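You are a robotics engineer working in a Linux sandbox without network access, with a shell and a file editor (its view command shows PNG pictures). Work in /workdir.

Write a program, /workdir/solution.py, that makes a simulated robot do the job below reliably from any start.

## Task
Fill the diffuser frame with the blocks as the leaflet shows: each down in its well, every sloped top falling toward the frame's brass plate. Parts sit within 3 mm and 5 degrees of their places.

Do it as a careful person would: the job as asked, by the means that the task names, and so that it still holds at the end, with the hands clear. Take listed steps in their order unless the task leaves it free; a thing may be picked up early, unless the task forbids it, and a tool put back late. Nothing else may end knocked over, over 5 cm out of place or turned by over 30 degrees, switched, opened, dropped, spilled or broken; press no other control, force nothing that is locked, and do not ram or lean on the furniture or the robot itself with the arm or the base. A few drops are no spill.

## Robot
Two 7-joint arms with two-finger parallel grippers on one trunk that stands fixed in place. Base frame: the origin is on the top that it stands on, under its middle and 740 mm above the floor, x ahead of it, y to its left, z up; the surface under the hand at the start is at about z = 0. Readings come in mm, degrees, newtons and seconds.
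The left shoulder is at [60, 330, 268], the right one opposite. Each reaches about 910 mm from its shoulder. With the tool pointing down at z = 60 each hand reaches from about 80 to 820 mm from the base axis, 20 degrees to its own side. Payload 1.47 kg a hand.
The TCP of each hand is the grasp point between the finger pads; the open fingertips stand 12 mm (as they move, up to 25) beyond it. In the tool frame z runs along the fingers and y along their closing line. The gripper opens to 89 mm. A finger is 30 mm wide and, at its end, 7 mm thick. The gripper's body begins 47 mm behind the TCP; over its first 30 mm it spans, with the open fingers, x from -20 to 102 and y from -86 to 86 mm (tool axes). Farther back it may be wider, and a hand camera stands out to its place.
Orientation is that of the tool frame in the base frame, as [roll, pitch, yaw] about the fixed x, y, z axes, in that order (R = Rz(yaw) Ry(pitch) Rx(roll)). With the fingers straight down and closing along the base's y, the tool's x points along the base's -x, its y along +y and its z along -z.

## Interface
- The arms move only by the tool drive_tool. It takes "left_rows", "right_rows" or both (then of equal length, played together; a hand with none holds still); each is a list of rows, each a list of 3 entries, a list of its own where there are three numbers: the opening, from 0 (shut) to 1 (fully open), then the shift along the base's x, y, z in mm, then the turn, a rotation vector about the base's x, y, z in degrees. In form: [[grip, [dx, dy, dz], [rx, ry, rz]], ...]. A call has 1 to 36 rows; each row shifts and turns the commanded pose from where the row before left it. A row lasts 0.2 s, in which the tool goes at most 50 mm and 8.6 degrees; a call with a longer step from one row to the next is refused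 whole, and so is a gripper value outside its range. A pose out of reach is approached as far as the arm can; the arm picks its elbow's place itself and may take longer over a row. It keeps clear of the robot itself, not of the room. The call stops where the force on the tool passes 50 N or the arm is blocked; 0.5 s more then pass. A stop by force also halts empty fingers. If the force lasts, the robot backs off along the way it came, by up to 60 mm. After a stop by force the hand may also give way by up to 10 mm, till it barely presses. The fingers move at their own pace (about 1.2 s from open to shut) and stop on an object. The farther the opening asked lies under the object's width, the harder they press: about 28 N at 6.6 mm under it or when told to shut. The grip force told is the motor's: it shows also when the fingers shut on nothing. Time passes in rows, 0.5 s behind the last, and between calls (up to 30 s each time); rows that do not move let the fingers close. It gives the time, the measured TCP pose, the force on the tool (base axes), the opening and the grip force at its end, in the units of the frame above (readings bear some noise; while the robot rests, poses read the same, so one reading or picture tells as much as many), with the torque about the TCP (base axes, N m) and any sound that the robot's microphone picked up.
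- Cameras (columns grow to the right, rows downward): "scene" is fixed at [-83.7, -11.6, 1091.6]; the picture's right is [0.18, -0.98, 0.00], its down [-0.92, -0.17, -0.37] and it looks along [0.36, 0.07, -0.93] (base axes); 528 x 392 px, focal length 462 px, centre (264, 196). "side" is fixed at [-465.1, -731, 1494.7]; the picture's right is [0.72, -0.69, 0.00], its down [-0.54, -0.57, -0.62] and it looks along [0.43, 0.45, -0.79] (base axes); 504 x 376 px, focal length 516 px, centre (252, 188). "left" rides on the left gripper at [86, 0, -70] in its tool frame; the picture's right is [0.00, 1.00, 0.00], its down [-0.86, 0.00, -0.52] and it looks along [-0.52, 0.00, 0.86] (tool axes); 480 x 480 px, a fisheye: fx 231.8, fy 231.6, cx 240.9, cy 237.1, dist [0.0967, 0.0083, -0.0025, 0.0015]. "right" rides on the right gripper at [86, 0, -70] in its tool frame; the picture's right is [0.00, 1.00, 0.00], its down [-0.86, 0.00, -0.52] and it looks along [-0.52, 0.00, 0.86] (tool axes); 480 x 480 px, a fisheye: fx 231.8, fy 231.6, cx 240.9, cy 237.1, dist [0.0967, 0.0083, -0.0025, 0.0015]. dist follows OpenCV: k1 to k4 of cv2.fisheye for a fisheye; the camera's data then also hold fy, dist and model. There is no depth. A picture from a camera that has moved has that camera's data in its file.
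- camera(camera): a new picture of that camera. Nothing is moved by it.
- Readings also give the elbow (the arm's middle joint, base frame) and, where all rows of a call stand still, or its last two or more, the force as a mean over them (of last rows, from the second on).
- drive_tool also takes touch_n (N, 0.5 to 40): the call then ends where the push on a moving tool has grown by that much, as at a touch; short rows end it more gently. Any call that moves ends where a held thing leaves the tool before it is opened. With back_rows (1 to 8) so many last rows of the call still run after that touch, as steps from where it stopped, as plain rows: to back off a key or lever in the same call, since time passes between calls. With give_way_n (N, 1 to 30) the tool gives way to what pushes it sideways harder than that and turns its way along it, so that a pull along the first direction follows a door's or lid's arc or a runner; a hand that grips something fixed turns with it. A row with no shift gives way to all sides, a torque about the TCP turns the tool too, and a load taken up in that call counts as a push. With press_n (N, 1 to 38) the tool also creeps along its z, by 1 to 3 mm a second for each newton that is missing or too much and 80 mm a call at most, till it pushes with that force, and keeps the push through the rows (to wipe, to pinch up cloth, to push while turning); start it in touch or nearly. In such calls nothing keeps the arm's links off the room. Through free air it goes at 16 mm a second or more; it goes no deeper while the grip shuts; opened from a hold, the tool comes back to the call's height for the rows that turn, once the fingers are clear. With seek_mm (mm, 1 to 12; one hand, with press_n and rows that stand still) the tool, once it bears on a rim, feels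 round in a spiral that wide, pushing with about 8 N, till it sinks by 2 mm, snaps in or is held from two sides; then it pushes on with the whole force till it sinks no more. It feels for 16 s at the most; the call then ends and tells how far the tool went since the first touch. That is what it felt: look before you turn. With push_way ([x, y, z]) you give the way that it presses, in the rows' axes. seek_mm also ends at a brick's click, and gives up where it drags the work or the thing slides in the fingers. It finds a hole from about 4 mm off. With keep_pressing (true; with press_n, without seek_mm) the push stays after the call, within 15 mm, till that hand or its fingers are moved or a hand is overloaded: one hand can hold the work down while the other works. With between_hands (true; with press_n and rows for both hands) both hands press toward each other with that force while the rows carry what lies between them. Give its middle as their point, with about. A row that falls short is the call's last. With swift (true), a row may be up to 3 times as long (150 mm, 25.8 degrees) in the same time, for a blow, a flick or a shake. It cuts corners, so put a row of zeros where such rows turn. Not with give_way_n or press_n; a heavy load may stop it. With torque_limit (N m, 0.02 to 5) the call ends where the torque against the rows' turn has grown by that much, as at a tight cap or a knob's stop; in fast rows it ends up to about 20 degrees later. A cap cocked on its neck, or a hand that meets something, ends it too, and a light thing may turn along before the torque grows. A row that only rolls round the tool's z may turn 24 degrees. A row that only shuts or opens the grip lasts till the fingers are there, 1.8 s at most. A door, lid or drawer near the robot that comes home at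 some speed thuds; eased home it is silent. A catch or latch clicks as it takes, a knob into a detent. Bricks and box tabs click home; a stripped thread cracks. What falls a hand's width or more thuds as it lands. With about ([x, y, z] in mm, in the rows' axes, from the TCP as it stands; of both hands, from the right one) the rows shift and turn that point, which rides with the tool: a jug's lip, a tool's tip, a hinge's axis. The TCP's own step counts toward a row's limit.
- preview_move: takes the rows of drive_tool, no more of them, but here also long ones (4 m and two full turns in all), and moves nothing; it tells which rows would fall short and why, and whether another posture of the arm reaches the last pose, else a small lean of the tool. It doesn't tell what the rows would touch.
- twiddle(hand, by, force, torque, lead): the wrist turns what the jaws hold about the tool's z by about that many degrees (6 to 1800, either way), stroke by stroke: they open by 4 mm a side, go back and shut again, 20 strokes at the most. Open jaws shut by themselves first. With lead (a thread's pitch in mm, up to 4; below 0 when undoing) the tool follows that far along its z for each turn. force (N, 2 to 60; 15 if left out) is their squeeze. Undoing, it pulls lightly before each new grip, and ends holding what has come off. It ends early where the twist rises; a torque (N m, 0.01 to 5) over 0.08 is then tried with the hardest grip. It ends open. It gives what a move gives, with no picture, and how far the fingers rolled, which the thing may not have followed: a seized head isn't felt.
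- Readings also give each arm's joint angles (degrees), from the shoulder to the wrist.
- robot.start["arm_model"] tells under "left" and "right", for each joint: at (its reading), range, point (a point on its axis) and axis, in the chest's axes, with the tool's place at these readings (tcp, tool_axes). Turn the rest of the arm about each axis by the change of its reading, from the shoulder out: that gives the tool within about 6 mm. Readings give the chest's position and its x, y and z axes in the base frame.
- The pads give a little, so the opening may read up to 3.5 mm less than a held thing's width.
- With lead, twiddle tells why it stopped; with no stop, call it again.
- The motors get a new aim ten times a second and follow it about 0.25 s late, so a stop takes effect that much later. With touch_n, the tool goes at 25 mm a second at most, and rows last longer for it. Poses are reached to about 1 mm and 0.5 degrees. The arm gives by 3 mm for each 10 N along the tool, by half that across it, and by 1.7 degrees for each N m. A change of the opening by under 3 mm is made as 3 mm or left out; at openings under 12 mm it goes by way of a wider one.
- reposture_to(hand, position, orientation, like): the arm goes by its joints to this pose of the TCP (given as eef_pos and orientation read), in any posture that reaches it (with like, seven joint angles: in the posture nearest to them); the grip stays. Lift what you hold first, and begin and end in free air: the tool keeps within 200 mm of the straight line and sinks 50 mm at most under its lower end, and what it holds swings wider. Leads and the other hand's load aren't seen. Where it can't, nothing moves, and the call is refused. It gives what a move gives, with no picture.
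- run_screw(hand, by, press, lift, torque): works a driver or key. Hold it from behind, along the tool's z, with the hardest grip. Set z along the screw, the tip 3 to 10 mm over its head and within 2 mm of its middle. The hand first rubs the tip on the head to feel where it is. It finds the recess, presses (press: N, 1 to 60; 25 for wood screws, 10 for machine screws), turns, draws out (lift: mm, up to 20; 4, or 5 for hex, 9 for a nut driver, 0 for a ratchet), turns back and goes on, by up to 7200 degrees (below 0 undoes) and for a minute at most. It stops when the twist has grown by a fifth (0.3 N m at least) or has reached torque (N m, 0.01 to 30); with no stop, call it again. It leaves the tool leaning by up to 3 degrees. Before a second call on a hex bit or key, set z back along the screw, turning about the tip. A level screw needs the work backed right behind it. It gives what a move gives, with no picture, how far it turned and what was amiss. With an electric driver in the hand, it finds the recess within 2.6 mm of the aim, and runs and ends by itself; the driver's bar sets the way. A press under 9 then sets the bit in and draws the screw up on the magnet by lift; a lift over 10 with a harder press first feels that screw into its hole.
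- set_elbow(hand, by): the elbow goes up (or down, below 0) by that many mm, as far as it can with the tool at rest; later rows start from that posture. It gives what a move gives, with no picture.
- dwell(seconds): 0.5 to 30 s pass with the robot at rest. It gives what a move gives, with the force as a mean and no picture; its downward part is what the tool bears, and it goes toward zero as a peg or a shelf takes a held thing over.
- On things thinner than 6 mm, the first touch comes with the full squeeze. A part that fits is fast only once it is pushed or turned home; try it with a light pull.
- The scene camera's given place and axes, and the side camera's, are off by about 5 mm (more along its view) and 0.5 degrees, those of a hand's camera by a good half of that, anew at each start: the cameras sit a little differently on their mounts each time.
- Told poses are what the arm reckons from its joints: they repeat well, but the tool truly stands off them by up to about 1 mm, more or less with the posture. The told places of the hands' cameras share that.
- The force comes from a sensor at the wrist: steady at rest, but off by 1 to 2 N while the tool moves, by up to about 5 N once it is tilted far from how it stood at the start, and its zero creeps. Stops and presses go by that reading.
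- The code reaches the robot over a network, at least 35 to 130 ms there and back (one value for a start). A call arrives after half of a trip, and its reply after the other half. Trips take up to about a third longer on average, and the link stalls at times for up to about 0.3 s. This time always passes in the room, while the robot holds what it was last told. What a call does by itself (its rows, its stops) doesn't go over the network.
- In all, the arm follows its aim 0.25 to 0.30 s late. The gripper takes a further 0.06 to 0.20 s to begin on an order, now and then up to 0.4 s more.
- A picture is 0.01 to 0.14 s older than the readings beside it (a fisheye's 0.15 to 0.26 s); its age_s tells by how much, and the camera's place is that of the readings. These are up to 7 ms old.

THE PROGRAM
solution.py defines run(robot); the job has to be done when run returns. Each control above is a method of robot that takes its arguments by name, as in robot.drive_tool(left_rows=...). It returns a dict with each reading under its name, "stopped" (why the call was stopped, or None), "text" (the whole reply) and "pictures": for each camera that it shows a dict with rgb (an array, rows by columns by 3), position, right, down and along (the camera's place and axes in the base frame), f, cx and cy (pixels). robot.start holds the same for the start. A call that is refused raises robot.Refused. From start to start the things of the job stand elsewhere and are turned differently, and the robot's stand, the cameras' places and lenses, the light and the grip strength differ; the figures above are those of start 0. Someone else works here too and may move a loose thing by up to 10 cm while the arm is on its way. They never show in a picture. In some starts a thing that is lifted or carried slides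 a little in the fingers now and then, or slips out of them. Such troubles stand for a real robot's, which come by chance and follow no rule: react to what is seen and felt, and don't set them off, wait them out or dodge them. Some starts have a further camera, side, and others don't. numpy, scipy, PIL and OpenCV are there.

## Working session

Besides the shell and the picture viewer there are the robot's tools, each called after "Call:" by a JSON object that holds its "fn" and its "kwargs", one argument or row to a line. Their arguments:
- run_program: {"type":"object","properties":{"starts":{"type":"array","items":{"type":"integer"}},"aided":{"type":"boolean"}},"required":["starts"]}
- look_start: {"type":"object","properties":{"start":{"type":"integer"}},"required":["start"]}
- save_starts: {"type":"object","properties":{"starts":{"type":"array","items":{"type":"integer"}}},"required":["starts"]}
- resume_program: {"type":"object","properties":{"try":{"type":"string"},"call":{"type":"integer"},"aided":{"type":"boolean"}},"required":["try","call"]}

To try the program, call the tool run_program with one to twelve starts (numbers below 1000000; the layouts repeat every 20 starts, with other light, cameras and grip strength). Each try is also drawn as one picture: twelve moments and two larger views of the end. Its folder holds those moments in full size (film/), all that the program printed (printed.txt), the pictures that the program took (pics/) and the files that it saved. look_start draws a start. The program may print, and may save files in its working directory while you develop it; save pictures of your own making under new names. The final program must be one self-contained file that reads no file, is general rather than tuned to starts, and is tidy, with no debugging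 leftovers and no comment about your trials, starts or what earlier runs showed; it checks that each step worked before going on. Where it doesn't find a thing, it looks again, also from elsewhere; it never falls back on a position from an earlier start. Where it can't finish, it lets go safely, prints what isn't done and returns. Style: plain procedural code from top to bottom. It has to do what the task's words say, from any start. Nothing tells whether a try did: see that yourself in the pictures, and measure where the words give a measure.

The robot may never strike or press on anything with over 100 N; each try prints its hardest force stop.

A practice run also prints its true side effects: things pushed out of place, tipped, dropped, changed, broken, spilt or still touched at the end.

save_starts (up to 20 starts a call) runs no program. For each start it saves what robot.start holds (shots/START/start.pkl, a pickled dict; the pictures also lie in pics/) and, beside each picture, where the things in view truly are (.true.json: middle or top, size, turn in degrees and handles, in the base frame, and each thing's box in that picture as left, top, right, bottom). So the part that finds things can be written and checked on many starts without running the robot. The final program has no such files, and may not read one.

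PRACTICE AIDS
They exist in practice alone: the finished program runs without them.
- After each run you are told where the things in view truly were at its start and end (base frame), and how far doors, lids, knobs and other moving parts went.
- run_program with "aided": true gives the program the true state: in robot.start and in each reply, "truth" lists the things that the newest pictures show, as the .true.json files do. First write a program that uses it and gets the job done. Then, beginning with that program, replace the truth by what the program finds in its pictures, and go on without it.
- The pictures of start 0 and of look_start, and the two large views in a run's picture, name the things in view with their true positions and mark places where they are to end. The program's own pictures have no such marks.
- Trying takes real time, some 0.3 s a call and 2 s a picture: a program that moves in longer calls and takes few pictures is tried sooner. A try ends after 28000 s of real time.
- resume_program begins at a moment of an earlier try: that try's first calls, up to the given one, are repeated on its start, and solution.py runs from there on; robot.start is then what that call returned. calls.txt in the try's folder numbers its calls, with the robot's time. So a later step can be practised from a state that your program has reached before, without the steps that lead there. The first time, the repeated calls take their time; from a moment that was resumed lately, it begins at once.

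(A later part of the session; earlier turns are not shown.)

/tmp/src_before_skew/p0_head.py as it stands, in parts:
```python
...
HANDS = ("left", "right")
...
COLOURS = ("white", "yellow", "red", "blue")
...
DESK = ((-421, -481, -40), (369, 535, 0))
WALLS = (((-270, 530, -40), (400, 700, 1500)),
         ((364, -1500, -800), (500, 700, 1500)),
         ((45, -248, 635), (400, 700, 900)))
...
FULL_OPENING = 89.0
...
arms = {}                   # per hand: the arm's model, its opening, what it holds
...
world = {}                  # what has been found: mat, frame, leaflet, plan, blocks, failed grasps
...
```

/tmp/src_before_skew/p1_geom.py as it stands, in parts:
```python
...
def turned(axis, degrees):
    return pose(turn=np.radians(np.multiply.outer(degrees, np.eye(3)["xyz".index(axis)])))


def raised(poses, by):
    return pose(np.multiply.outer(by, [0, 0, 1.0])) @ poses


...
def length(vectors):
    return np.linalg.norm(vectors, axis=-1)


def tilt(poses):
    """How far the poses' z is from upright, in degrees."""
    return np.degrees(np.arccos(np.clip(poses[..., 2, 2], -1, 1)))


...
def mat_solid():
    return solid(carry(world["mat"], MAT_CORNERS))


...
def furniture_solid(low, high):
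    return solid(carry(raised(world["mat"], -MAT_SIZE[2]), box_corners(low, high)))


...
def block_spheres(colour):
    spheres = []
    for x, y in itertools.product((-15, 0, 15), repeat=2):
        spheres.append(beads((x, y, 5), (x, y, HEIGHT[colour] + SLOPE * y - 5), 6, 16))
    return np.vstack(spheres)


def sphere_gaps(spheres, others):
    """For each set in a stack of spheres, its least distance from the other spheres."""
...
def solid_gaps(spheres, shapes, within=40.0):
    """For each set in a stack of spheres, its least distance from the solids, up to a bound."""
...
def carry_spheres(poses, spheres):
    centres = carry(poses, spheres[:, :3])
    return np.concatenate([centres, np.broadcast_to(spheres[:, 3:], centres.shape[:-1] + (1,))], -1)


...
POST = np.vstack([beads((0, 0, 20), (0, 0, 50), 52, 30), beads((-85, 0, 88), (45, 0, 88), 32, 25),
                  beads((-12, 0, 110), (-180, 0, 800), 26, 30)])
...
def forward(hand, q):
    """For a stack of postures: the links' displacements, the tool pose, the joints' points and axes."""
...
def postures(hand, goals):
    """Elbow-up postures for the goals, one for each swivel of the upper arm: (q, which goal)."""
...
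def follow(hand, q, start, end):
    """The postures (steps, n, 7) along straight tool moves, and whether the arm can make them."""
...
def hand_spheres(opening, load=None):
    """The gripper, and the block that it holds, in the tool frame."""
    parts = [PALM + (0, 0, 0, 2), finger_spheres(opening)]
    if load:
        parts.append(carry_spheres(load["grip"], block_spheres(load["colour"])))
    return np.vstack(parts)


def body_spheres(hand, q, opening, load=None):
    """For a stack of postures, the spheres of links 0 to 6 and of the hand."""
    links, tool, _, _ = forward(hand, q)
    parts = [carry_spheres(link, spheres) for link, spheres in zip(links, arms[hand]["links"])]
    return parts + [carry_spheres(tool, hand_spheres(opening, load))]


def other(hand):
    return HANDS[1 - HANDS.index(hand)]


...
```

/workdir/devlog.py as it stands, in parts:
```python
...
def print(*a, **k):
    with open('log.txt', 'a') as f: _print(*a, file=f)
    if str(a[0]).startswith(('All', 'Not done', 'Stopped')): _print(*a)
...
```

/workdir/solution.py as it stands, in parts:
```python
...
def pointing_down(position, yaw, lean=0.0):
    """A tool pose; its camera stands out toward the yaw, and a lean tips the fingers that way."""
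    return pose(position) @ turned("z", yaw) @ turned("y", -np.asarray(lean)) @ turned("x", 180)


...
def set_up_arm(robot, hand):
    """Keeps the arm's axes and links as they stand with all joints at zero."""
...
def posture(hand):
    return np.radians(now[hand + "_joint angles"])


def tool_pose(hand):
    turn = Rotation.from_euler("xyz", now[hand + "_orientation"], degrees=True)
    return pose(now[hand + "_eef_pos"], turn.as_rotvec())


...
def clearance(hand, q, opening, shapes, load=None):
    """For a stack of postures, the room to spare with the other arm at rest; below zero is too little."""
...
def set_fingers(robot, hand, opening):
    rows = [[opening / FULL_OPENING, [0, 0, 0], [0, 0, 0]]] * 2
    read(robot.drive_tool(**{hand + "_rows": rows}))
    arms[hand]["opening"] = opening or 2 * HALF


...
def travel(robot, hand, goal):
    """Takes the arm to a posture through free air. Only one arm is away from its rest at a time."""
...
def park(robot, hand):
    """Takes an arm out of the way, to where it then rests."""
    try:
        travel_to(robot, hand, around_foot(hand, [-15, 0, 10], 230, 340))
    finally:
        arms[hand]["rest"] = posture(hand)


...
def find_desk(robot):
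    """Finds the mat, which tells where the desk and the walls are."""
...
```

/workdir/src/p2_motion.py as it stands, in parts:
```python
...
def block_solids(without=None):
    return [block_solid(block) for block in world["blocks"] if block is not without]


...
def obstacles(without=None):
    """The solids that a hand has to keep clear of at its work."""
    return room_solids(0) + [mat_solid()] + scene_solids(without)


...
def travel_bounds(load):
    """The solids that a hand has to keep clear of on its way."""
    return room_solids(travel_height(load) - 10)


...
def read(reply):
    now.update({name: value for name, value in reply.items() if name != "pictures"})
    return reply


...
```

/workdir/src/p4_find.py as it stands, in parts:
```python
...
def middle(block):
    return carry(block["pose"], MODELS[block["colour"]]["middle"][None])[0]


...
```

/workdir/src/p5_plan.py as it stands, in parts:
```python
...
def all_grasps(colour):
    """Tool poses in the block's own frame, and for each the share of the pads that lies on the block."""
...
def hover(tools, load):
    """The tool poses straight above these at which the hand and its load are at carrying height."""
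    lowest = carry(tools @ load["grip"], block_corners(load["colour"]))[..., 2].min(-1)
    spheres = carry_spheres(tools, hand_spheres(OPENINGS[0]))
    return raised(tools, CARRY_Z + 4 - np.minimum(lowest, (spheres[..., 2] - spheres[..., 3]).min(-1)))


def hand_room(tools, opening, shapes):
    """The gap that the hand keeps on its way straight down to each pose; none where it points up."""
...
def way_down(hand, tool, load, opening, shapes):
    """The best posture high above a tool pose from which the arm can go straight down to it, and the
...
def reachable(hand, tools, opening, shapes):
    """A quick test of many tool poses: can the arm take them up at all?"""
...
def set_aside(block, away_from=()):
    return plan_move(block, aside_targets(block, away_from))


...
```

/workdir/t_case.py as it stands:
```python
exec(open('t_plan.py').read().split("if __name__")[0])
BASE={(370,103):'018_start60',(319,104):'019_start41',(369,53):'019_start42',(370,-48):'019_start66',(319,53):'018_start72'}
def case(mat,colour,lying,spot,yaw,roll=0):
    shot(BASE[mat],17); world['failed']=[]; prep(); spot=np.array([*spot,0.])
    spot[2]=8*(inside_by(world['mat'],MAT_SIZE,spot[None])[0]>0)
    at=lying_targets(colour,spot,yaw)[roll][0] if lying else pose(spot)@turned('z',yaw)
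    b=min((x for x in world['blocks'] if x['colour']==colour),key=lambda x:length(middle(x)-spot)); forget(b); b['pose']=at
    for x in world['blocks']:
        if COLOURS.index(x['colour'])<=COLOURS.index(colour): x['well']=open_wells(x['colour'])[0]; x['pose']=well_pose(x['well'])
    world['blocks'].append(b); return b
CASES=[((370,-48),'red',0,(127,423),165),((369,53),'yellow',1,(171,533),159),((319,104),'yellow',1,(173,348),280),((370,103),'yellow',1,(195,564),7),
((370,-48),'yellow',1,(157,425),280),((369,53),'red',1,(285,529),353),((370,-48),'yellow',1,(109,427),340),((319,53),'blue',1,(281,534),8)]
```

```bash
cat /tmp/bash_jobs.1000/b244da665630/stdout; cd /workdir; python - <<'E'
import re
L=open('runs/027_start1168/calls.txt').read().splitlines()
prev=None
for l in L[495:]:
    p=l.split()
    if p[3] not in('dwell','camera','reposture_to') : print(l[:100])
E
```

```text
33 0   146.5   269.4   20.0 yaw    33.0 tilt  90.0 [array([-15., -49.,   0., 137.,  -0.,  92.,   0.]), array([-15., -49.,   0., 137.,  -0.,  92.,   0.])]
 move None 71.16326904296875
 touches 6 ['left', 'left', 'left', 'left', 'left', 'left']
 shifts 19
 drag None 134.03308486938477
213 0   151.5   272.6   20.0 yaw  -147.0 tilt  90.0 [array([-15., -49.,   0., 137.,  -0.,  92.,   0.]), array([-15., -49.,   0., 137.,  -0.,  92.,   0.])]
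 move None 92.59634113311768
 touches 6 ['left', 'left', 'left', 'left', 'left', 'left']
 shifts 16
 drag None 143.39882898330688
33 1   146.5   269.4   20.0 yaw   123.0 tilt  90.0 [array([-15., -49.,   0., 137.,  -0.,  92.,   0.]), array([-15., -49.,   0., 137.,  -0.,  92.,   0.])]
 move None 73.6158516407013
 touches 6 ['left', 'left', 'left', 'left', 'left', 'left']
 shifts 19
 drag None 144.61458373069763
213 1   151.5   272.6   20.0 yaw   -57.0 tilt  90.0 [array([-15., -49.,   0., 137.,  -0.,  92.,   0.]), array([-15., -49.,   0., 137.,  -0.,  92.,   0.])]
 move None 164.08112478256226
 touches 6 ['left', 'left', 'left', 'left', 'left', 'left']
 shifts 16
 drag None 213.62451362609863
595 1164.4 s drive_tool
```

```bash
cd /workdir && export OMP_NUM_THREADS=1 OPENBLAS_NUM_THREADS=1 && cat > t_terms.py <<'E'
exec(open('t_case.py').read())
def terms(hand,q,opening,shapes,load=None):
    P=body_spheres(other(hand), arms[other(hand)]["rest"][None], 89)
    o1=np.concatenate(P[:1],1)[0]+(0,0,0,35); o2=np.concatenate(P[1:3],1)[0]+(0,0,0,35); o3=np.concatenate(P[3:],1)[0]+(0,0,0,35)
    parts = body_spheres(hand, q, opening, load)
    open_hand = carry_spheres(forward(hand, q)[1], hand_spheres(FULL_OPENING))
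    trunk, moving = np.concatenate(parts[:3], 1), np.concatenate(parts[1:], 1)
    return np.array([solid_gaps(np.concatenate(parts[2:5], 1), shapes) - 22,
            solid_gaps(np.concatenate(parts[5:7], 1), shapes) - 14,
            solid_gaps(parts[7], shapes) - 1,
            sphere_gaps(moving, POST) - 16,sphere_gaps(moving, o1) - 16,sphere_gaps(moving, o2) - 16,sphere_gaps(moving, o3) - 16,
            sphere_gaps(np.concatenate(parts[5:], 1), trunk) - 15,
            sphere_gaps(open_hand, trunk) - 28,
            sphere_gaps(parts[7], np.concatenate(parts[3:6], 1)) - 10]).T
E
cat > t_dbg.py <<'E'
exec(open('t_terms.py').read())
b=case((370,-48),'red',1,(149,271),33,0)
print(np.degrees(arms['left']['limits']))
grasps,share=all_grasps('red'); picks=b['pose']@grasps; shapes=obstacles(without=b)
room=hand_room(picks,50,shapes); ok=room>2
P=picks[ok]
h='left'; q,w=postures(h,P); T=np.vstack([terms(h,q[i:i+50],50,shapes) for i in range(0,len(q),50)]); m=T.min(1)
for i in np.argsort(-m)[:4]:
    print(P[w[i]][:3,3].round(),P[w[i]][:3,0].round(2).tolist())
    path,good=follow(h,q[i:i+1],P[w[i]][None],raised(P[w[i]],180)[None]); print(good)
    for p in path[::2,0]: print('   ',terms(h,p[None],50,shapes)[0].round(),np.degrees(p).round())
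h='right'; q,w=postures(h,P); T=np.vstack([terms(h,q[i:i+50],50,shapes) for i in range(0,len(q),50)]); m=np.delete(T,6,1).min(1)
for i in np.argsort(-m)[:12]: print('  ',T[i].round(),'lean',tilt(P[w[i]]@turned('x',180)).round(),P[w[i]][:3,3].round(),np.degrees(q[i]).round())
E
timeout 500 python -u t_dbg.py
```

```text
[[-175. -116. -175.   -3. -175.  -95. -175.]
 [ 175.  118.  175.  181.  175.  178.  175.]]
[192. 299.  33.] [-0.42, -0.27, 0.87]
[False]
    [ 18.   6.  23. 183. 473. 345. 396.  31.  16.  53.] [ 48.  24. -59. 150.  31.  85. 169.]
    [ 18.  -6.  39. 196. 489. 366. 409.  34.  16.  54.] [ 56.  13. -69. 151.  23.  87. 178.]
    [-77. -33.  39. 211. 494. 396. 449.  33.  15.  52.] [ 61. -12. -77. 152.   8.  88. 199.]
    [-104.  -47.   39.  203.  484.  387.  452.   33.   16.   51.] [ 52. -23. -68. 151.   4.  94. 208.]
    [-82. -54.  39. 199. 480. 383. 452.  34.  16.  50.] [ 47. -29. -62. 148.   4. 100. 214.]
[184. 294.  42.] [0.73, 0.47, -0.5]
[ True]
    [ 16.  26.  28. 180. 456. 351. 396.  29.   7.  52.] [ -5. -28.   0. 174.  15.  62.  17.]
    [ 18.  26.  39. 173. 456. 347. 394.  29.   7.  52.] [ -6. -37.  -0. 172.  13.  73.  19.]
    [ 18.  26.  39. 169. 456. 346. 392.  29.   7.  52.] [ -7. -43.  -0. 169.  13.  82.  21.]
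    [ 18.  26.  39. 166. 456. 345. 392.  29.   7.  52.] [ -7. -47.  -1. 164.  12.  90.  23.]
    [ 18.  26.  39. 165. 456. 344. 392.  29.   7.  51.] [ -7. -49.  -1. 159.  12.  97.  24.]
[184. 294.  42.] [0.73, 0.47, -0.5]
[ True]
    [ 18.  26.  28.  95. 449. 283. 282.  15.   7.  53.] [-49. -39.  51. 172.  41.  75.  -5.]
    [ 18.  26.  39.  66. 436. 261. 261.  29.   7.  53.] [-47. -48.  45. 170.  37.  85.  -4.]
    [ 18.  26.  39.  52. 422. 248. 251.  22.   7.  54.] [-47. -53.  40. 166.  32.  94.  -4.]
    [ 18.  26.  39.  46. 414. 242. 246.  22.   7.  54.] [-47. -56.  35. 162.  29. 101.  -3.]
    [ 18.  26.  39.  44. 412. 240. 245.  11.  -1.  54.] [-48. -57.  31. 157.  25. 107.  -3.]
[184. 294.  42.] [0.73, 0.47, -0.5]
[ True]
    [ 18.  26.  28. 167. 462. 339. 360.  29.   7.  53.] [-26. -30.  24. 173.  27.  66.   8.]
    [ 18.  26.  39. 141. 456. 331. 338.  29.   7.  53.] [-26. -39.  22. 171.  24.  77.   9.]
    [ 18.  26.  39. 127. 451. 326. 326.  29.   7.  53.] [-26. -45.  19. 168.  22.  86.  10.]
    [ 18.  26.  39. 120. 447. 323. 320.  29.   7.  53.] [-26. -48.  17. 163.  20.  94.  11.]
    [ 18.  26.  39. 117. 445. 322. 317.  29.   7.  53.] [-27. -50.  15. 159.  19. 101.  12.]
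   [ 18.  26.  17. 158. -20.   3. -28. 236. 402.  48.] lean 15.0 [179. 290.  45.] [ 47.  67.  55.  64. -39.  79.  61.]
   [ 18.  26.  17. 149. -20.  -8. -28. 232. 415.  49.] lean 15.0 [179. 290.  45.] [ 61.  56.  25.  66. -11.  72.  49.]
   [ 18.  26.  17. 100. -20. -20. -28. 230. 415.  50.] lean 15.0 [179. 290.  45.] [76. 54.  0. 66. 11. 72. 38.]
   [ 18.  26.  17. 149. -20. -10. -28. 232. 404.  49.] lean 15.0 [179. 290.  45.] [  61.   56.   25.   66.  -11.   72. -131.]
   [ 18.  26.  17. 158. -20. -10. -28. 236. 396.  49.] lean 15.0 [179. 290.  45.] [  47.   67.   55.   64.  -39.   79. -119.]
   [ 18.  26.  17. 100. -20. -20. -28. 229. 398.  50.] lean 15.0 [179. 290.  45.] [  76.   54.    0.   66.   11.   72. -142.]
   [ 18.  26.  10. 148. -25. -11. -22. 232. 416.  49.] lean 15.0 [177. 289.  37.] [ 61.  57.  25.  67. -11.  71.  49.]
   [ 18.  26.  10. 158. -25.   1. -22. 236. 404.  48.] lean 15.0 [177. 289.  37.] [ 46.  68.  55.  65. -39.  78.  61.]
   [ 18.  26.  10. 100. -25. -24. -23. 229. 400.  50.] lean 15.0 [177. 289.  37.] [  76.   54.    0.   67.   11.   71. -142.]
   [ 18.  26.  10. 159. -25.  -7. -22. 236. 397.  49.] lean 15.0 [177. 289.  37.] [  46.   68.   55.   65.  -39.   78. -119.]
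   [ 18.  26.  10. 149. -25. -11. -22. 232. 406.  49.] lean 15.0 [177. 289.  37.] [  61.   57.   25.   67.  -11.   71. -131.]
   [ 18.  26.  10. 100. -25. -24. -23. 229. 417.  50.] lean 15.0 [177. 289.  37.] [76. 54.  0. 67. 11. 71. 38.]
```

```bash
cd /workdir && export OMP_NUM_THREADS=1 OPENBLAS_NUM_THREADS=1 && cat > t_dbg.py <<'E'
exec(open('t_terms.py').read())
b=case((370,-48),'red',1,(149,271),33,0)
grasps,share=all_grasps('red'); picks=b['pose']@grasps; shapes=obstacles(without=b)
room=hand_room(picks,50,shapes); ok=np.flatnonzero(room>2)
h='left'; ok=ok[reachable(h,picks[ok],50,shapes)]
for g in ok:
    load={'colour':'red','grip':np.linalg.inv(grasps[g])}
    print(g,picks[g][:3,3].round(),picks[g][:3,2].round(2).tolist(),way_down(h,picks[g],load,50,shapes))
    q,_=postures(h,picks[g][None]); tool=picks[g]
    path, good = follow(h, q, np.tile(tool, (len(q), 1, 1)), np.tile(hover(tool, load), (len(q), 1, 1)))
    print('   ',good,terms(h,path[-1],50,travel_bounds(load)).round().tolist(),terms(h,path[-1],60,[],load).round().tolist())
E
timeout 500 python -u t_dbg.py
```

```text
52 [184. 294.  42.] [-0.42, -0.27, -0.87] None
    [ True  True  True  True  True] [[18.0, 25.0, 28.0, 165.0, 456.0, 344.0, 392.0, 29.0, 7.0, 51.0], [18.0, 5.0, 28.0, 188.0, 458.0, 365.0, 420.0, 29.0, 7.0, 50.0], [18.0, 26.0, 28.0, 116.0, 444.0, 321.0, 316.0, 18.0, 3.0, 53.0], [-22.0, -22.0, 28.0, 191.0, 468.0, 373.0, 446.0, 28.0, 7.0, 49.0], [18.0, 26.0, 28.0, 45.0, 413.0, 240.0, 245.0, -2.0, -15.0, 54.0]] [[18.0, 26.0, 39.0, 165.0, 456.0, 344.0, 392.0, -13.0, 7.0, 51.0], [18.0, 26.0, 39.0, 188.0, 458.0, 365.0, 420.0, 3.0, 7.0, 50.0], [18.0, 26.0, 39.0, 116.0, 444.0, 321.0, 316.0, -22.0, 3.0, 53.0], [18.0, 26.0, 39.0, 191.0, 468.0, 373.0, 446.0, 15.0, 7.0, 49.0], [18.0, 26.0, 39.0, 45.0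, 413.0, 240.0, 245.0, -21.0, -15.0, 54.0]]
53 [181. 292.  35.] [-0.42, -0.27, -0.87] None
    [ True  True  True  True  True] [[18.0, 26.0, 22.0, 165.0, 456.0, 345.0, 393.0, 26.0, 4.0, 51.0], [18.0, 6.0, 22.0, 188.0, 457.0, 365.0, 420.0, 26.0, 4.0, 50.0], [18.0, 26.0, 22.0, 117.0, 444.0, 322.0, 318.0, 18.0, 3.0, 53.0], [-18.0, -19.0, 22.0, 191.0, 468.0, 372.0, 445.0, 25.0, 4.0, 49.0], [18.0, 26.0, 22.0, 45.0, 415.0, 243.0, 247.0, -0.0, -13.0, 54.0]] [[18.0, 26.0, 39.0, 165.0, 456.0, 345.0, 393.0, -12.0, 4.0, 51.0], [18.0, 26.0, 39.0, 188.0, 457.0, 365.0, 420.0, 2.0, 4.0, 50.0], [18.0, 26.0, 39.0, 117.0, 444.0, 322.0, 318.0, -22.0, 3.0, 53.0], [18.0, 26.0, 39.0, 191.0, 468.0, 372.0, 445.0, 15.0, 4.0, 49.0], [18.0, 26.0, 39.0, 45.0, 415.0, 243.0, 247.0, -22.0, -13.0, 54.0]]
218 [184. 294.  42.] [-0.42, -0.27, -0.87] None
    [ True  True  True] [[18.0, 25.0, 28.0, 165.0, 456.0, 344.0, 392.0, 25.0, 7.0, 51.0], [18.0, 5.0, 28.0, 188.0, 458.0, 365.0, 420.0, 29.0, 7.0, 50.0], [-22.0, -22.0, 28.0, 191.0, 468.0, 373.0, 446.0, 28.0, 7.0, 49.0]] [[18.0, 26.0, 39.0, 165.0, 456.0, 344.0, 392.0, -13.0, 7.0, 51.0], [18.0, 26.0, 39.0, 188.0, 458.0, 365.0, 420.0, 3.0, 7.0, 50.0], [18.0, 26.0, 39.0, 191.0, 468.0, 373.0, 446.0, 15.0, 7.0, 49.0]]
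219 [181. 292.  35.] [-0.42, -0.27, -0.87] None
    [ True  True  True] [[18.0, 26.0, 22.0, 165.0, 456.0, 345.0, 393.0, 18.0, 4.0, 51.0], [18.0, 6.0, 22.0, 188.0, 457.0, 365.0, 420.0, 26.0, 4.0, 50.0], [-18.0, -19.0, 22.0, 191.0, 468.0, 372.0, 445.0, 25.0, 4.0, 49.0]] [[18.0, 26.0, 39.0, 165.0, 456.0, 345.0, 393.0, -12.0, 4.0, 51.0], [18.0, 26.0, 39.0, 188.0, 457.0, 365.0, 420.0, 2.0, 4.0, 50.0], [18.0, 26.0, 39.0, 191.0, 468.0, 372.0, 445.0, 15.0, 4.0, 49.0]]
234 [192. 299.  33.] [-0.73, -0.47, -0.5] None
    [False False] [[-69.0, -58.0, 22.0, 198.0, 478.0, 381.0, 452.0, 34.0, 16.0, 50.0], [18.0, 5.0, 22.0, 164.0, 474.0, 311.0, 328.0, -12.0, -29.0, 53.0]] [[18.0, 26.0, 39.0, 198.0, 470.0, 381.0, 452.0, 15.0, 16.0, 50.0], [18.0, 26.0, 39.0, 164.0, 470.0, 311.0, 328.0, -14.0, -29.0, 53.0]]
235 [186. 295.  29.] [-0.73, -0.47, -0.5] None
    [False False] [[-68.0, -56.0, 18.0, 198.0, 478.0, 382.0, 452.0, 29.0, 10.0, 50.0], [18.0, 10.0, 18.0, 157.0, 465.0, 301.0, 319.0, -12.0, -29.0, 53.0]] [[18.0, 26.0, 39.0, 198.0, 470.0, 382.0, 452.0, 15.0, 10.0, 50.0], [18.0, 26.0, 39.0, 157.0, 465.0, 301.0, 319.0, -14.0, -29.0, 53.0]]
236 [183. 293.  26.] [-0.73, -0.47, -0.5] None
    [False False] [[-66.0, -54.0, 15.0, 198.0, 478.0, 381.0, 452.0, 26.0, 6.0, 50.0], [18.0, 12.0, 15.0, 154.0, 466.0, 301.0, 318.0, -12.0, -28.0, 53.0]] [[18.0, 26.0, 39.0, 198.0, 470.0, 381.0, 452.0, 15.0, 6.0, 50.0], [18.0, 26.0, 39.0, 154.0, 466.0, 301.0, 318.0, -14.0, -28.0, 53.0]]
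```

```bash
cd /workdir && export OMP_NUM_THREADS=1 OPENBLAS_NUM_THREADS=1 && cat > t_foot.py <<'E'
exec(open('t_case.py').read())
def foot_cases(seed,n):
    rnd=np.random.default_rng(seed); k=0
    while k<n:
        mat=list(BASE)[rnd.integers(len(BASE))]; h=HANDS[rnd.integers(2)]; colour=COLOURS[rnd.integers(4)]
        lying=int(rnd.random()<0.8); az=rnd.uniform(-100,100); r=rnd.uniform(85,170); yaw=rnd.uniform(0,360); roll=int(rnd.integers(4))
        foot=np.array([60,330 if h=='left' else -330]); spot=foot+r*np.array([np.cos(np.radians(az)),np.sin(np.radians(az))])
        b=case(mat,colour,lying,spot,yaw,roll)
        sp=carry_spheres(b['pose'],block_spheres(colour))
        gap=(length(sp[:,:2]-foot)-5-63).min()
        low=np.array(DESK)[0,:2]+world['mat'][:2,3]
        if gap<0 or solid_gaps(sp,[furniture_solid(*w) for w in WALLS])<0 or np.any(spot<low+10) or solid_gaps(sp,block_solids(b))<0: continue
        if solid_gaps(sp,[mat_solid()])<-3: continue
        k+=1
        yield b,'%s %-5s %-6s ly%d az%4.0f r%4.0f gap%3.0f yaw%4.0f roll%d (%4.0f,%4.0f)'%(mat,h,colour,lying,az,r,gap,yaw,roll,*spot)
if __name__=='__main__':
    bad=0; n=int(sys.argv[2]); t0=time.time()
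    for i,(b,name) in enumerate(foot_cases(int(sys.argv[1]),n)):
        t=time.time(); m=set_aside(b)
        if not m: bad+=1; print(i,name,'NONE %.0fs'%(time.time()-t),flush=True)
    print('bad',bad,'of',n,'%.0fs'%(time.time()-t0))
E
timeout 560 python -u t_foot.py 1 60 > /tmp/f1.txt & timeout 560 python -u t_foot.py 2 60 > /tmp/f2.txt; wait; cat /tmp/f1.txt /tmp/f2.txt
```

```text
1 (370, -48) right white  ly1 az -45 r  99 gap 14 yaw 349 roll2 ( 130,-399) NONE 1s
2 (369, 53) right yellow ly1 az  55 r 137 gap 54 yaw 330 roll0 ( 138,-217) NONE 1s
9 (370, -48) right white  ly1 az -85 r 107 gap 21 yaw 275 roll0 (  69,-437) NONE 2s
10 (370, 103) left  white  ly1 az -37 r 112 gap 24 yaw 208 roll0 ( 149, 263) NONE 1s
11 (370, 103) right blue   ly1 az  52 r 136 gap 51 yaw 330 roll3 ( 144,-223) NONE 3s
12 (370, -48) left  blue   ly1 az  68 r 118 gap 32 yaw 351 roll1 ( 104, 440) NONE 1s
16 (370, 103) left  red    ly1 az  20 r 107 gap 21 yaw  95 roll1 ( 161, 366) NONE 2s
18 (370, 103) left  yellow ly1 az  77 r 112 gap 22 yaw   8 roll1 (  85, 439) NONE 2s
25 (319, 53) left  yellow ly1 az  83 r 129 gap 26 yaw 109 roll3 (  77, 458) NONE 1s
35 (369, 53) left  white  ly1 az  86 r 159 gap 67 yaw  49 roll2 (  71, 489) NONE 1s
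48 (370, -48) left  yellow ly0 az  87 r 123 gap 40 yaw 263 roll3 (  67, 453) NONE 6s
49 (370, -48) left  yellow ly1 az  89 r 153 gap 51 yaw 103 roll1 (  62, 483) NONE 1s
54 (370, -48) left  yellow ly1 az  41 r 101 gap 15 yaw 298 roll0 ( 136, 396) NONE 2s
bad 13 of 60 271s
2 (370, -48) left  red    ly1 az  27 r 167 gap 60 yaw 246 roll2 ( 209, 405) NONE 1s
10 (370, 103) left  white  ly1 az  65 r  94 gap  2 yaw  21 roll1 (  99, 416) NONE 1s
11 (319, 104) right white  ly0 az  92 r  90 gap  4 yaw  75 roll1 (  56,-240) NONE 1s
13 (369, 53) left  yellow ly1 az  64 r  95 gap  9 yaw 348 roll1 ( 102, 415) NONE 1s
14 (319, 53) left  blue   ly1 az  92 r 145 gap 24 yaw 266 roll1 (  55, 475) NONE 1s
15 (370, 103) right white  ly1 az  36 r 127 gap 41 yaw 329 roll0 ( 163,-256) NONE 1s
17 (319, 104) right white  ly1 az  49 r  89 gap  1 yaw 252 roll0 ( 118,-263) NONE 1s
19 (319, 53) left  white  ly1 az  60 r 137 gap 45 yaw 102 roll1 ( 129, 449) NONE 0s
21 (369, 53) left  white  ly1 az -28 r  92 gap  9 yaw  54 roll0 ( 141, 286) NONE 1s
23 (370, -48) right yellow ly1 az -16 r 108 gap 23 yaw 264 roll1 ( 163,-360) NONE 1s
32 (370, -48) left  white  ly0 az  54 r 141 gap 55 yaw 305 roll1 ( 144, 444) NONE 1s
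43 (319, 104) left  red    ly1 az  54 r  97 gap 10 yaw 340 roll2 ( 118, 408) NONE 1s
44 (370, -48) left  yellow ly1 az   8 r  93 gap  8 yaw 292 roll2 ( 152, 343) NONE 1s
48 (319, 104) right yellow ly0 az  61 r  97 gap 11 yaw  79 roll0 ( 107,-245) NONE 2s
49 (370, 103) left  red    ly0 az  78 r  94 gap  5 yaw 212 roll0 (  79, 422) NONE 11s
57 (370, -48) right white  ly1 az -55 r  98 gap 13 yaw 227 roll1 ( 117,-410) NONE 1s
59 (319, 53) left  white  ly1 az   9 r 131 gap 41 yaw 357 roll1 ( 189, 351) NONE 1s
bad 17 of 60 257s
```

```bash
cd /workdir && cp -r src src_v027 && export OMP_NUM_THREADS=1 OPENBLAS_NUM_THREADS=1 && cat > t_dbg.py <<'E'
exec(open('t_terms.py').read()); exec(open('t_foot.py').read().split("if __name__")[0].split('\n',1)[1])
want={1:[1,2,9,10,11,12,16,18,25,35,48,49,54],2:[2,10,11,13,14,15,17,19,21,23,32,43,44,48,49,57,59]}
seed=int(sys.argv[1])
for i,(b,name) in enumerate(foot_cases(seed,60)):
    if i not in want[seed]: continue
    grasps,share=all_grasps(b['colour']); picks=b['pose']@grasps; shapes=obstacles(without=b)
    room=hand_room(picks,50,shapes); P=picks[room>2]
    print(i,name,len(P))
    own=min(HANDS,key=lambda h:length(middle(b)-arms[h]['foot']))
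    for h in (own,other(own)):
        q,w=postures(h,P) if len(P) else ([],[])
        if not len(q): print('    ',h,'no IK'); continue
        T=np.vstack([terms(h,q[i:i+50],50,shapes) for i in range(0,len(q),50)])
        m=(T if h==own else np.delete(T,[5,6],1)).min(1); k=m.argmax()
        print('    %-5s'%h,'n>0 %3d'%(m>0).sum(),np.minimum(T[k],99).round().astype(int),'lean %.0f'%tilt(P[w[k]]@turned('x',180)))
E
timeout 560 python -u t_dbg.py 1 > /tmp/f1.txt & timeout 560 python -u t_dbg.py 2 > /tmp/f2.txt; wait; cat /tmp/f1.txt /tmp/f2.txt
```

```text
1 (370, -48) right white  ly1 az -45 r  99 gap 14 yaw 349 roll2 ( 130,-399) 103
    right n>0   0 [ 18  12   2  99  99  99  99 -62 -75  52] lean 74
    left  n>0   0 [  18   26    3   17  -72 -129   75   99   99   48] lean 15
2 (369, 53) right yellow ly1 az  55 r 137 gap 54 yaw 330 roll0 ( 138,-217) 101
    right n>0   0 [ 18  26   2  46  99  99  99  -1 -16  51] lean 45
    left  n>0   0 [ 18  26   2   2 -23 -48  13  99  99  52] lean 15
9 (370, -48) right white  ly1 az -85 r 107 gap 21 yaw 275 roll0 (  69,-437) 183
    right n>0 120 [18 26  9 99 99 99 99 40 42 52] lean 60
    left  n>0   0 [  18   26    5  -33  -77 -121   62   99   99   53] lean 15
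10 (370, 103) left  white  ly1 az -37 r 112 gap 24 yaw 208 roll0 ( 149, 263) 257
    left  n>0   0 [18 26 11 99 99 99 99 12 -4 53] lean 45
    right n>0   0 [ 18  26  20  99 -22 -12 -38  99  99  50] lean 30
11 (370, 103) right blue   ly1 az  52 r 136 gap 51 yaw 330 roll3 ( 144,-223) 320
    right n>0  94 [18 26 10 99 99 99 99 41 20 53] lean 30
    left  n>0  20 [ 18  26  10  99   5  24 -30  99  99  51] lean 30
12 (370, -48) left  blue   ly1 az  68 r 118 gap 32 yaw 351 roll1 ( 104, 440) 112
    left  n>0   0 [ 18  26   6  99  99  99  99   9 -14  53] lean 45
     right no IK
16 (370, 103) left  red    ly1 az  20 r 107 gap 21 yaw  95 roll1 ( 161, 366) 332
    left  n>0   0 [18 26 14 99 99 99 99 15 -1 50] lean 30
    right n>0   0 [ 18  26   5  99 -41  -8  99  99  99  49] lean 45
18 (370, 103) left  yellow ly1 az  77 r 112 gap 22 yaw   8 roll1 (  85, 439) 337
    left  n>0   2 [18 26 11 99 99 99 99 17  2 53] lean 45
     right no IK
25 (319, 53) left  yellow ly1 az  83 r 129 gap 26 yaw 109 roll3 (  77, 458) 288
    left  n>0   0 [18 -7  5 99 99 99 99  7 -6 50] lean 15
    right n>0   0 [  18   26   18   15  -49 -131   65   99   99   52] lean 15
35 (369, 53) left  white  ly1 az  86 r 159 gap 67 yaw  49 roll2 (  71, 489) 157
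    left  n>0   0 [18 -7 10 99 99 99 99 -8 15 49] lean 15
    right n>0   0 [  18   26   20  -25  -40 -118   59   99   99   49] lean 30
48 (370, -48) left  yellow ly0 az  87 r 123 gap 40 yaw 263 roll3 (  67, 453) 445
    left  n>0   0 [18 26 28 99 99 99 99 23 -1 50] lean 75
    right n>0   0 [  18   26    4   15  -62 -122   59   99   99   53] lean 16
49 (370, -48) left  yellow ly1 az  89 r 153 gap 51 yaw 103 roll1 (  62, 483) 65
    left  n>0   0 [ 18  13   1  38  99  99  99 -74 -87  51] lean 74
    right n>0   0 [  18   26    1  -36  -77 -128   77   99   99   50] lean 30
54 (370, -48) left  yellow ly1 az  41 r 101 gap 15 yaw 298 roll0 ( 136, 396) 167
    left  n>0   0 [ 18  26   8  99  99  99  99 -12 -28  53] lean 60
    right n>0   0 [ 18  26   8  99 -48  -8  99  99  99  50] lean 60
2 (370, -48) left  red    ly1 az  27 r 167 gap 60 yaw 246 roll2 ( 209, 405) 121
    left  n>0   0 [ 18  14   5  84  99  99  99  -9 -34  52] lean 75
    right n>0   9 [ 18  26   5  58   2 -42   6  99  99  53] lean 15
10 (370, 103) left  white  ly1 az  65 r  94 gap  2 yaw  21 roll1 (  99, 416) 266
    left  n>0   2 [18 18 11 99 99 99 99 10  2 52] lean 60
    right n>0   0 [  18   26    5  -12  -73 -137   70   99   99   48] lean 15
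11 (319, 104) right white  ly0 az  92 r  90 gap  4 yaw  75 roll1 (  56,-240) 131
    right n>0   0 [ 18  26   8  78  99  99  99  -7 -23  52] lean 60
    left  n>0   0 [ 18  26   4  -6 -40 -47  31  99  99  50] lean 45
13 (369, 53) left  yellow ly1 az  64 r  95 gap  9 yaw 348 roll1 ( 102, 415) 335
    left  n>0   0 [ 18  26  11  99  99  99  99   1 -16  53] lean 45
     right no IK
14 (319, 53) left  blue   ly1 az  92 r 145 gap 24 yaw 266 roll1 (  55, 475) 164
    left  n>0   0 [ 18 -12   5  99  99  99  99   0 -13  52] lean 15
    right n>0   0 [  18   26   20  -37  -60 -108   71   99   99   52] lean 30
15 (370, 103) right white  ly1 az  36 r 127 gap 41 yaw 329 roll0 ( 163,-256) 96
    right n>0   0 [ 18  26   6  80  99  99  99 -21 -41  54] lean 45
    left  n>0   0 [ 18  16   5  99 -20 -21 -14  99  99  50] lean 15
17 (319, 104) right white  ly1 az  49 r  89 gap  1 yaw 252 roll0 ( 118,-263) 165
    right n>0   0 [ 18  14   5  99  99  99  99 -70 -83  53] lean 75
    left  n>0   0 [ 18  26   1  99 -54 -96  93  99  99  52] lean 0
19 (319, 53) left  white  ly1 az  60 r 137 gap 45 yaw 102 roll1 ( 129, 449) 4
    left  n>0   0 [ 18 -60   1  99  99  99  99  38  25  51] lean 30
    right n>0   0 [ 18  26   1  40 -34 -95  32  99  99  52] lean 15
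21 (369, 53) left  white  ly1 az -28 r  92 gap  9 yaw  54 roll0 ( 141, 286) 220
    left  n>0   0 [ 18  21   8  99  99  99  99  -9 -30  53] lean 45
    right n>0   0 [ 18  26   8   2 -53 -15  99  99  99  51] lean 60
23 (370, -48) right yellow ly1 az -16 r 108 gap 23 yaw 264 roll1 ( 163,-360) 130
    right n>0   0 [ 18  26   5  99  99  99  99  -4 -25  53] lean 60
    left  n>0   0 [ 18  26   5  47 -40  -3  99  99  99  50] lean 60
32 (370, -48) left  white  ly0 az  54 r 141 gap 55 yaw 305 roll1 ( 144, 444) 95
    left  n>0   0 [ 16  26   4  99  99  99  99  -4 -24  52] lean 45
    right n>0   0 [ 18  25   6  45 -38 -59   7  99  99  50] lean 16
43 (319, 104) left  red    ly1 az  54 r  97 gap 10 yaw 340 roll2 ( 118, 408) 291
    left  n>0   0 [18 26  3 99 99 99 99 11 -4 53] lean 45
    right n>0   0 [ 18  26   3  99 -25  -1   8  99  99  48] lean 45
44 (370, -48) left  yellow ly1 az   8 r  93 gap  8 yaw 292 roll2 ( 152, 343) 261
    left  n>0   0 [ 18  26   8  99  99  99  99  -3 -18  52] lean 60
    right n>0   0 [ 18  26  14  99 -36 -33  72  99  99  48] lean 30
48 (319, 104) right yellow ly0 az  61 r  97 gap 11 yaw  79 roll0 ( 107,-245) 192
    right n>0   0 [ 18  21   8  99  99  99  99   4 -12  53] lean 75
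    left  n>0   0 [ 18 -24   4  99 -29  22  91  99  99  49] lean 75
49 (370, 103) left  red    ly0 az  78 r  94 gap  5 yaw 212 roll0 (  79, 422) 926
    left  n>0  29 [18 26 30 99 99 99 99 19 11 53] lean 75
    right n>0   0 [ 18  26  39  20 -58 -71  48  99  99  51] lean 8
57 (370, -48) right white  ly1 az -55 r  98 gap 13 yaw 227 roll1 ( 117,-410) 76
    right n>0   0 [ 18  26   3  99  99  99  99  -3 -23  52] lean 45
    left  n>0   0 [ 18  20   4  99 -51 -10  84  99  99  49] lean 60
59 (319, 53) left  white  ly1 az   9 r 131 gap 41 yaw 357 roll1 ( 189, 351) 0
     left no IK
     right no IK
```

```bash
cd /workdir && ls -t *.py | head -70 | tr '\n' ' '; grep -l preview_move *.py runs/*/solution.py | head; cat devwedge.py; cat devlog.py | head -70
```

```text
t_dbg.py t_foot.py t_terms.py solution_v027.py solution.py t_mc.py devwedge.py t_held.py t_case.py t_fuzz.py t_route.py t_slip.py harness.py t_wall.py t_seat.py t_plan.py t_gap.py t_tilt.py t_ff.py t_stat.py devdrop.py t_near.py devlog.py sub.py t_grip2.py t_grip.py t_find.py t_mat2.py t_leaf.py t_mat.py t_zoom.py t_geom3.py t_geom2.py t_geom.py t_cal.py colplot.py colstats.py exp1.py survey_exp.py t_self.py room.py lib0.py carve.py ov.py kin0.py dev.py mont.py show_starts.py runs/002_start0/solution.py
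runs/003_start0/solution.py
runs/014_start29/solution.py
runs/015_start29/solution.py

# ======== development only: wedge a block first
_wrap('drag', before=lambda robot, m: _log('DRAG', m['hand'], m['block']['colour'], _desc(m['block']['pose'], m['block']['colour']), 'shift', m['shift'][:2].round(), 'lean %.0f' % tilt(m['tool'] @ turned('x', 180))))
_drive2 = drive
def drive(robot, hand, goal, step=35.0, **k):
    r = _drive2(robot, hand, goal, step, **k)
    if 'press_n' in k: _log('   pressed', (tool_pose(hand)[:3, 3] - goal[:3, 3]).round(1).tolist(), now[hand + '_wrist_force'], now['text'][:260].replace('\n', ' '))
    return r
_fill = fill_frame
def fill_frame(robot):
    global free_shifts, followed_by
    mat = world['mat'][:3, 3]
    if mat[1] < 0: colour, shift = 'yellow', (-110, 0, 0)
    elif mat[0] > 350: colour, shift = 'yellow', (0, 75, 0)
    else: colour, shift = 'blue', (28, -56, 0)
    b = next(b for b in world['blocks'] if b['colour'] == colour and tilt(b['pose']) > 45)
    here, s = b['pose'], pose(shift)
    keep = free_shifts, followed_by
    free_shifts, followed_by = (lambda b: [-np.array(shift, float)]), (lambda *a: True)
    b['pose'] = s @ here; m = plan_drag(b); b['pose'] = here
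    free_shifts, followed_by = keep
    shift = np.array(shift, float); tool = pose(-shift - 9 * shift / length(shift)) @ m['tool']
    m.update(tool=tool, shift=shift, above=way_down(m['hand'], tool, {'colour': colour, 'grip': np.linalg.inv(tool) @ here}, DRAG_OPENING, obstacles(b))[0])
    drag(robot, m); world['failed'] = []
    survey(robot)
    _fill(robot)


# ======== development logging
import pickle, time as _time
_shots = []; _t0 = _time.time(); _print = print
def print(*a, **k):
    with open('log.txt', 'a') as f: _print(*a, file=f)
    if str(a[0]).startswith(('All', 'Not done', 'Stopped')): _print(*a)
def _desc(at, kind=None):
    c = at[:3, 3] if kind in (None, 'frame') else carry(at, np.array([[0, 0, HEIGHT[kind] / 2 + 2.9]]))[0]
    return '(%.1f %.1f %.1f) yaw %.1f tilt %.1f' % (*c, np.degrees(np.arctan2(at[1, 0], at[0, 0])), tilt(at))
def _truth(at, kind):
    T = now.get('truth')
    if not T: return ''
    c = carry(at, np.array([[0, 0, 14 if kind == 'frame' else HEIGHT[kind] / 2 + 2.9]]))[0]
    t = min(T, key=lambda t: length(c - t['centre']))
    return ' | true %s yaw %s tilt %s err %s' % (t['centre'], t['yaw'], t['tilt'], (c - t['centre']).round(1).tolist())
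def _log(*a): print('[%4.0f|%4.0f]' % (now['t'], _time.time() - _t0), *a, flush=True)
def _wrap(name, after=None, before=None):
    f = globals()[name]
    def g(*a, **k):
        b = before(*a, **k) if before else None
        r = f(*a, **k)
        if after: after(r, *a, **k)
        return r
    globals()[name] = g
_last = {}
_make_view = make_view
def make_view(camera, picture):
    import copy
    _shots.append(dict(cam=camera, tag='', pic=picture, truth=now.get('truth'), now={k: v for k, v in now.items() if k not in ('truth', 'arm_model', 'text')},
                       world=copy.deepcopy(world), mounts=dict(mounts), arms={h: {k: copy.deepcopy(arms[h][k]) for k in ('load', 'opening', 'rest')} for h in HANDS}))
    return _make_view(camera, picture)
_wrap('best_fit', after=lambda r, *a, **k: _last.setdefault('scores', []).append(round(float(r[0]), 2)))
_wrap('fit', after=lambda r, *a, **k: (_last.update(fit=r), _last.setdefault('fits', []).append(r[1:])))
_wrap('fit_block', after=lambda r, *a, **k: _last.update(fb=r))
def _after_survey(r, robot):
    _log('survey done #%d' % len(_shots), 'frame', _desc(world['frame']), _truth(world['frame'], 'frame'), 'missing', [missing(c) for c in COLOURS], 'seated', sum(bool(b['well']) for b in world['blocks']))
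    for b in world['blocks']:
        if not b['well'] and (tilt(b['pose']) > 1 or inside_by(world['frame'], FRAME_SIZE, middle(b)[None])[0] > -20): print('       ', b['colour'], _desc(b['pose'], b['colour']), _truth(b['pose'], b['colour']))
_wrap('survey', after=_after_survey)
_wrap('tour', after=lambda r, robot: _log('tour', len(r), 'views up to #%d' % (len(_shots) - 1)))
def _before_move(robot, m):
    b = m['block']; G = np.linalg.inv(m['load']['grip']); X = turned('x', 180)
    _log('MOVE', b['colour'], m['hand'], _desc(b['pose'], b['colour']), 'lean %.0f>%.0f' % (tilt(b['pose'] @ G @ X), tilt(m['target'] @ G @ X)), 'across' if abs(G[0, 1]) > .5 else 'along',
         'depth %.0f open %d cost %.1f' % (HEIGHT[b['colour']] - (G @ pose((0, 0, 24)))[2, 3], m['opening'], m['cost']), '->', tuple(map(int, m['well'])) if m['well'] else _desc(m['target']))
_wrap('make_move', before=_before_move)
def _after_confirm(r, b, views):
    if len(views) <= 2 or not r: _log('   confirm #%d' % (len(_shots) - 1), r, b['colour'], b['well'] and tuple(map(int, b['well'])), _desc(b['pose'], b['colour']), 'score %.2f n %d' % _last['fits'][0], 'rolled', _last['scores'], _truth(b['pose'], b['colour']))
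_wrap('confirm', after=_after_confirm, before=lambda *a: _last.update(scores=[], fits=[]))
_wrap('gone', after=lambda r, b, v: r and _log('   GONE #%d' % (len(_shots) - 1), b['colour'], _desc(b['pose'], b['colour']), _truth(b['pose'], b['colour'])))
_wrap('find_again', after=lambda r, b, v: r or _log('   not found again', b['colour'], _desc(b['pose'], b['colour']), _last['fb'][0], _truth(b['pose'], b['colour'])))
_wrap('measure_grip', before=lambda *a: _last.update(scores=[]), after=lambda r, h, v: _log('   grip #%d moved %.1f' % (len(_shots) - 1, -1 if r is None else r), [max(_last['scores'][:-1]), _last['scores'][-1]], _desc(held_block(h)['pose'], arms[h]['load']['colour']), _truth(held_block(h)['pose'], arms[h]['load']['colour'])))
_wrap('follow_frame', after=lambda r, h, v: _log('   frame moved %.1f score %.2f n %d' % (r, *_last['fit'][1:]), _desc(world['frame']), _truth(world['frame'], 'frame')))
def _after_drive(r, robot, hand, goal, step=35, **k):
    if r or step == 2: _log('   drive', 'off', (tool_pose(hand)[:3, 3] - goal[:3, 3]).round(1).tolist(), 'F', now[hand + '_wrist_force'], 'w', now[hand + '_gripper_width'], str(r)[:90])
_wrap('drive', after=_after_drive)
_wrap('get_clear', before=lambda robot, h: _log('GET CLEAR', h, repr(__import__('sys').exc_info()[1])[:200]))
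_run = run
def run(robot):
    _rep = robot.reposture_to
    class _R:
        Refused = robot.Refused; start = robot.start
        def __getattr__(self, n):
            f = getattr(robot, n)
            def g(**k):
                try: r = f(**k)
                except robot.Refused as e:
                    _log('   REFUSED', n, str(e)[:300], {a: np.round(b).tolist() for a, b in k.items() if a in ('position', 'like')}, np.round(now[k.get('hand', 'left') + '_joint angles']).tolist()); raise
                if n == 'reposture_to' and (r['stopped'] or np.abs(np.subtract(r[k['hand'] + '_joint angles'], k['like'])).max() > 15): _log('   REPOSTURE', r['stopped'], np.round(k['like']).tolist(), np.round(r[k['hand'] + '_joint angles']).tolist())
```

```bash
cd /workdir && cat t_self.py | head -50; grep -n -B12 -A14 preview_move runs/014_start29/solution.py | tail -60 | cut -c1-200; cat runs/014_start29/printed.txt runs/015_start29/printed.txt | cut -c1-260 | head -40; grep -h -i "itself\|clear of" runs/*/log.txt runs/*/printed.txt | cut -c1-260 | sort | uniq -c | sort -rn | head
```

```text
exec(open('src/p0_head.py').read()+open('src/p1_geom.py').read())
import dev,types
np.set_printoptions(precision=1,suppress=True,linewidth=170)
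robot=types.SimpleNamespace(start=dev.start(0)); now.update(robot.start)
for h in HANDS: set_up_arm(robot,h)
for yaw,pitch,z,row in [(0,0,150,20),(0,0,45,10),(0,-20,150,22),(0,-20,45,21),(0,-45,150,25),(0,-45,45,23),(60,-20,45,22),(60,-45,45,22),(120,0,45,8),(90,-45,45,1),(90,-45,45,20),(90,-45,45,22)]:
  for rr in (row-1,row):
    r=(215 if pitch==0 else 190)-5*(rr-1); a=np.radians(yaw)
    T=pointing_down([60+r*np.cos(a),-330+r*np.sin(a),z],yaw,pitch)
    q,w=postures('right',T[None],(0,))
    if not len(q): print(yaw,pitch,z,r,'no ik'); continue
    P=body_spheres('right',q,58)
    g={(i,j):round(float(sphere_gaps(P[i],P[j])[0])) for i in range(8) for j in range(i+2,8)}
    print(yaw,pitch,z,r,np.degrees(q[0]),{k:v for k,v in g.items() if v<35 and k not in[(0,2),(1,3)]},'post',[round(float(sphere_gaps(p,POST)[0])) for p in P[3:]])
1731-def run(robot):
1732-    world.update(blocks=[], failed=[], tours=0)
1733-    read(robot.start)
1734-    for hand in HANDS: set_up_arm(robot, hand)
1735-    find_desk(robot)
1736-    for hand in HANDS: park(robot, hand)
1737-    print(np.degrees(arms['right']['limits']).round(0).tolist())
1738-    for q, z in (([136.2, -42.5, 7.9, 157.8, -18.5, 102.8, 148.0], 30), ([149.9, -56.0, -8.7, 159.0, -21.1, 103.8, -27.1], 30), ([79.0, -76.4, -25.8, 149.1, -10.4, 110.0, 71.8], 100)):
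1739-        travel(robot, 'right', np.radians(q))
1740-        set_fingers(robot, 'right', 60)
1741-        tool = tool_pose('right')
1742-        rows = rows_to('right', raised(tool, z - tool[2, 3]), 10)
1743:        r = robot.preview_move(right_rows=rows)
1744-        print(len(rows), {k: v for k, v in r.items() if k in ('stopped',)}, list(r)[:30], r['text'][:900])
[[-175.0, -116.0, -175.0, -3.0, -175.0, -95.0, -175.0], [175.0, 118.0, 175.0, 181.0, 175.0, 178.0, 175.0]]
20 {'stopped': None} ['stopped', 'text', 'right hand would fall short', 'truth', 'pictures'] right hand would fall short: row 18, 19, 20 (row 18: the arm would meet the robot's body; short by 8.0 mm and 0.0 degrees; no clear posture reaches the last pose from 
20 {'stopped': None} ['stopped', 'text', 'right hand would fall short', 'truth', 'pictures'] right hand would fall short: row 18, 19, 20 (row 18: the arm would meet the robot's body; short by 5.0 mm and 0.0 degrees; no clear posture reaches the last pose from 
Traceback (most recent call last):
  File "solution.py", line 1739, in run
    travel(robot, 'right', np.radians(q))
    ~~~~~~^^^^^^^^^^^^^^^^^^^^^^^^^^^^^^^
  File "solution.py", line 535, in travel
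    raise Trouble(f"no way found for the {hand} arm")
<run_path>.Trouble: no way found for the right arm
```

```bash
cd /workdir && cat > devprobe.py <<'E'

import re, pickle
def run(robot):
    world.update(blocks=[], failed=[], tours=0)
    read(robot.start)
    for hand in HANDS: set_up_arm(robot, hand)
    find_desk(robot)
    for hand in HANDS: park(robot, hand)
    rnd = np.random.default_rng(0); out = []
    for hand, foot, n in (('right', 'right', 90), ('right', 'left', 50)):
        k = 0
        for _ in range(3000):
            if k >= n: break
            az = rnd.uniform(-60, 90) if foot == 'right' else rnd.uniform(-80, 30)
            lean = rnd.choice([15, 30, 45, 60, 75]); off = rnd.uniform(-80, 80); roll = rnd.choice([0, 180, 0, 180, 90, 270]); z = rnd.choice([25, 45, 100, 190]); op = rnd.choice([14., 50.])
            u = np.array([np.cos(np.radians(az)), np.sin(np.radians(az)), 0]); F = arms[foot]['foot']
            T = lambda r, z: pointing_down(F + r * u + (0, 0, z), az + off, -lean) @ turned('z', roll)
            r0 = 210
            q, _ = postures(hand, T(r0, 230)[None])
            if not len(q): continue
            q = q[clearance(hand, q, 50, travel_bounds(None)) > 3]
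            if not len(q): continue
            q = q[[np.abs(q[:, 2]).argmin()]]
            p, good = follow(hand, q, T(r0, 230)[None], T(r0, z)[None])
            if not good[0] or clearance(hand, p[:, 0], 50, []).min() < 0: continue
            p2, good = follow(hand, p[-1], T(r0, z)[None], T(120, z)[None])
            if not good[0]: continue
            try: travel(robot, hand, q[0])
            except Trouble: continue
            if arms[hand]['opening'] != op: set_fingers(robot, hand, op)
            rows = [[op / 89, [0, 0, (z - 230) / 5], [0, 0, 0]]] * 5 + [[op / 89, list(-5 * u), [0, 0, 0]]] * 31
            text = robot.preview_move(**{hand + '_rows': rows})['text']
            out.append(dict(hand=hand, foot=foot, az=az, lean=lean, off=off, roll=roll, z=z, op=op, q=posture(hand), rest=arms[other(hand)]['rest'], start=tool_pose(hand), u=u, text=text)); k += 1
    pickle.dump(out, open('probe.pkl', 'wb')); print(len(out))
E
cat src/p*.py devprobe.py > solution.py
```

```text
(no output)
```

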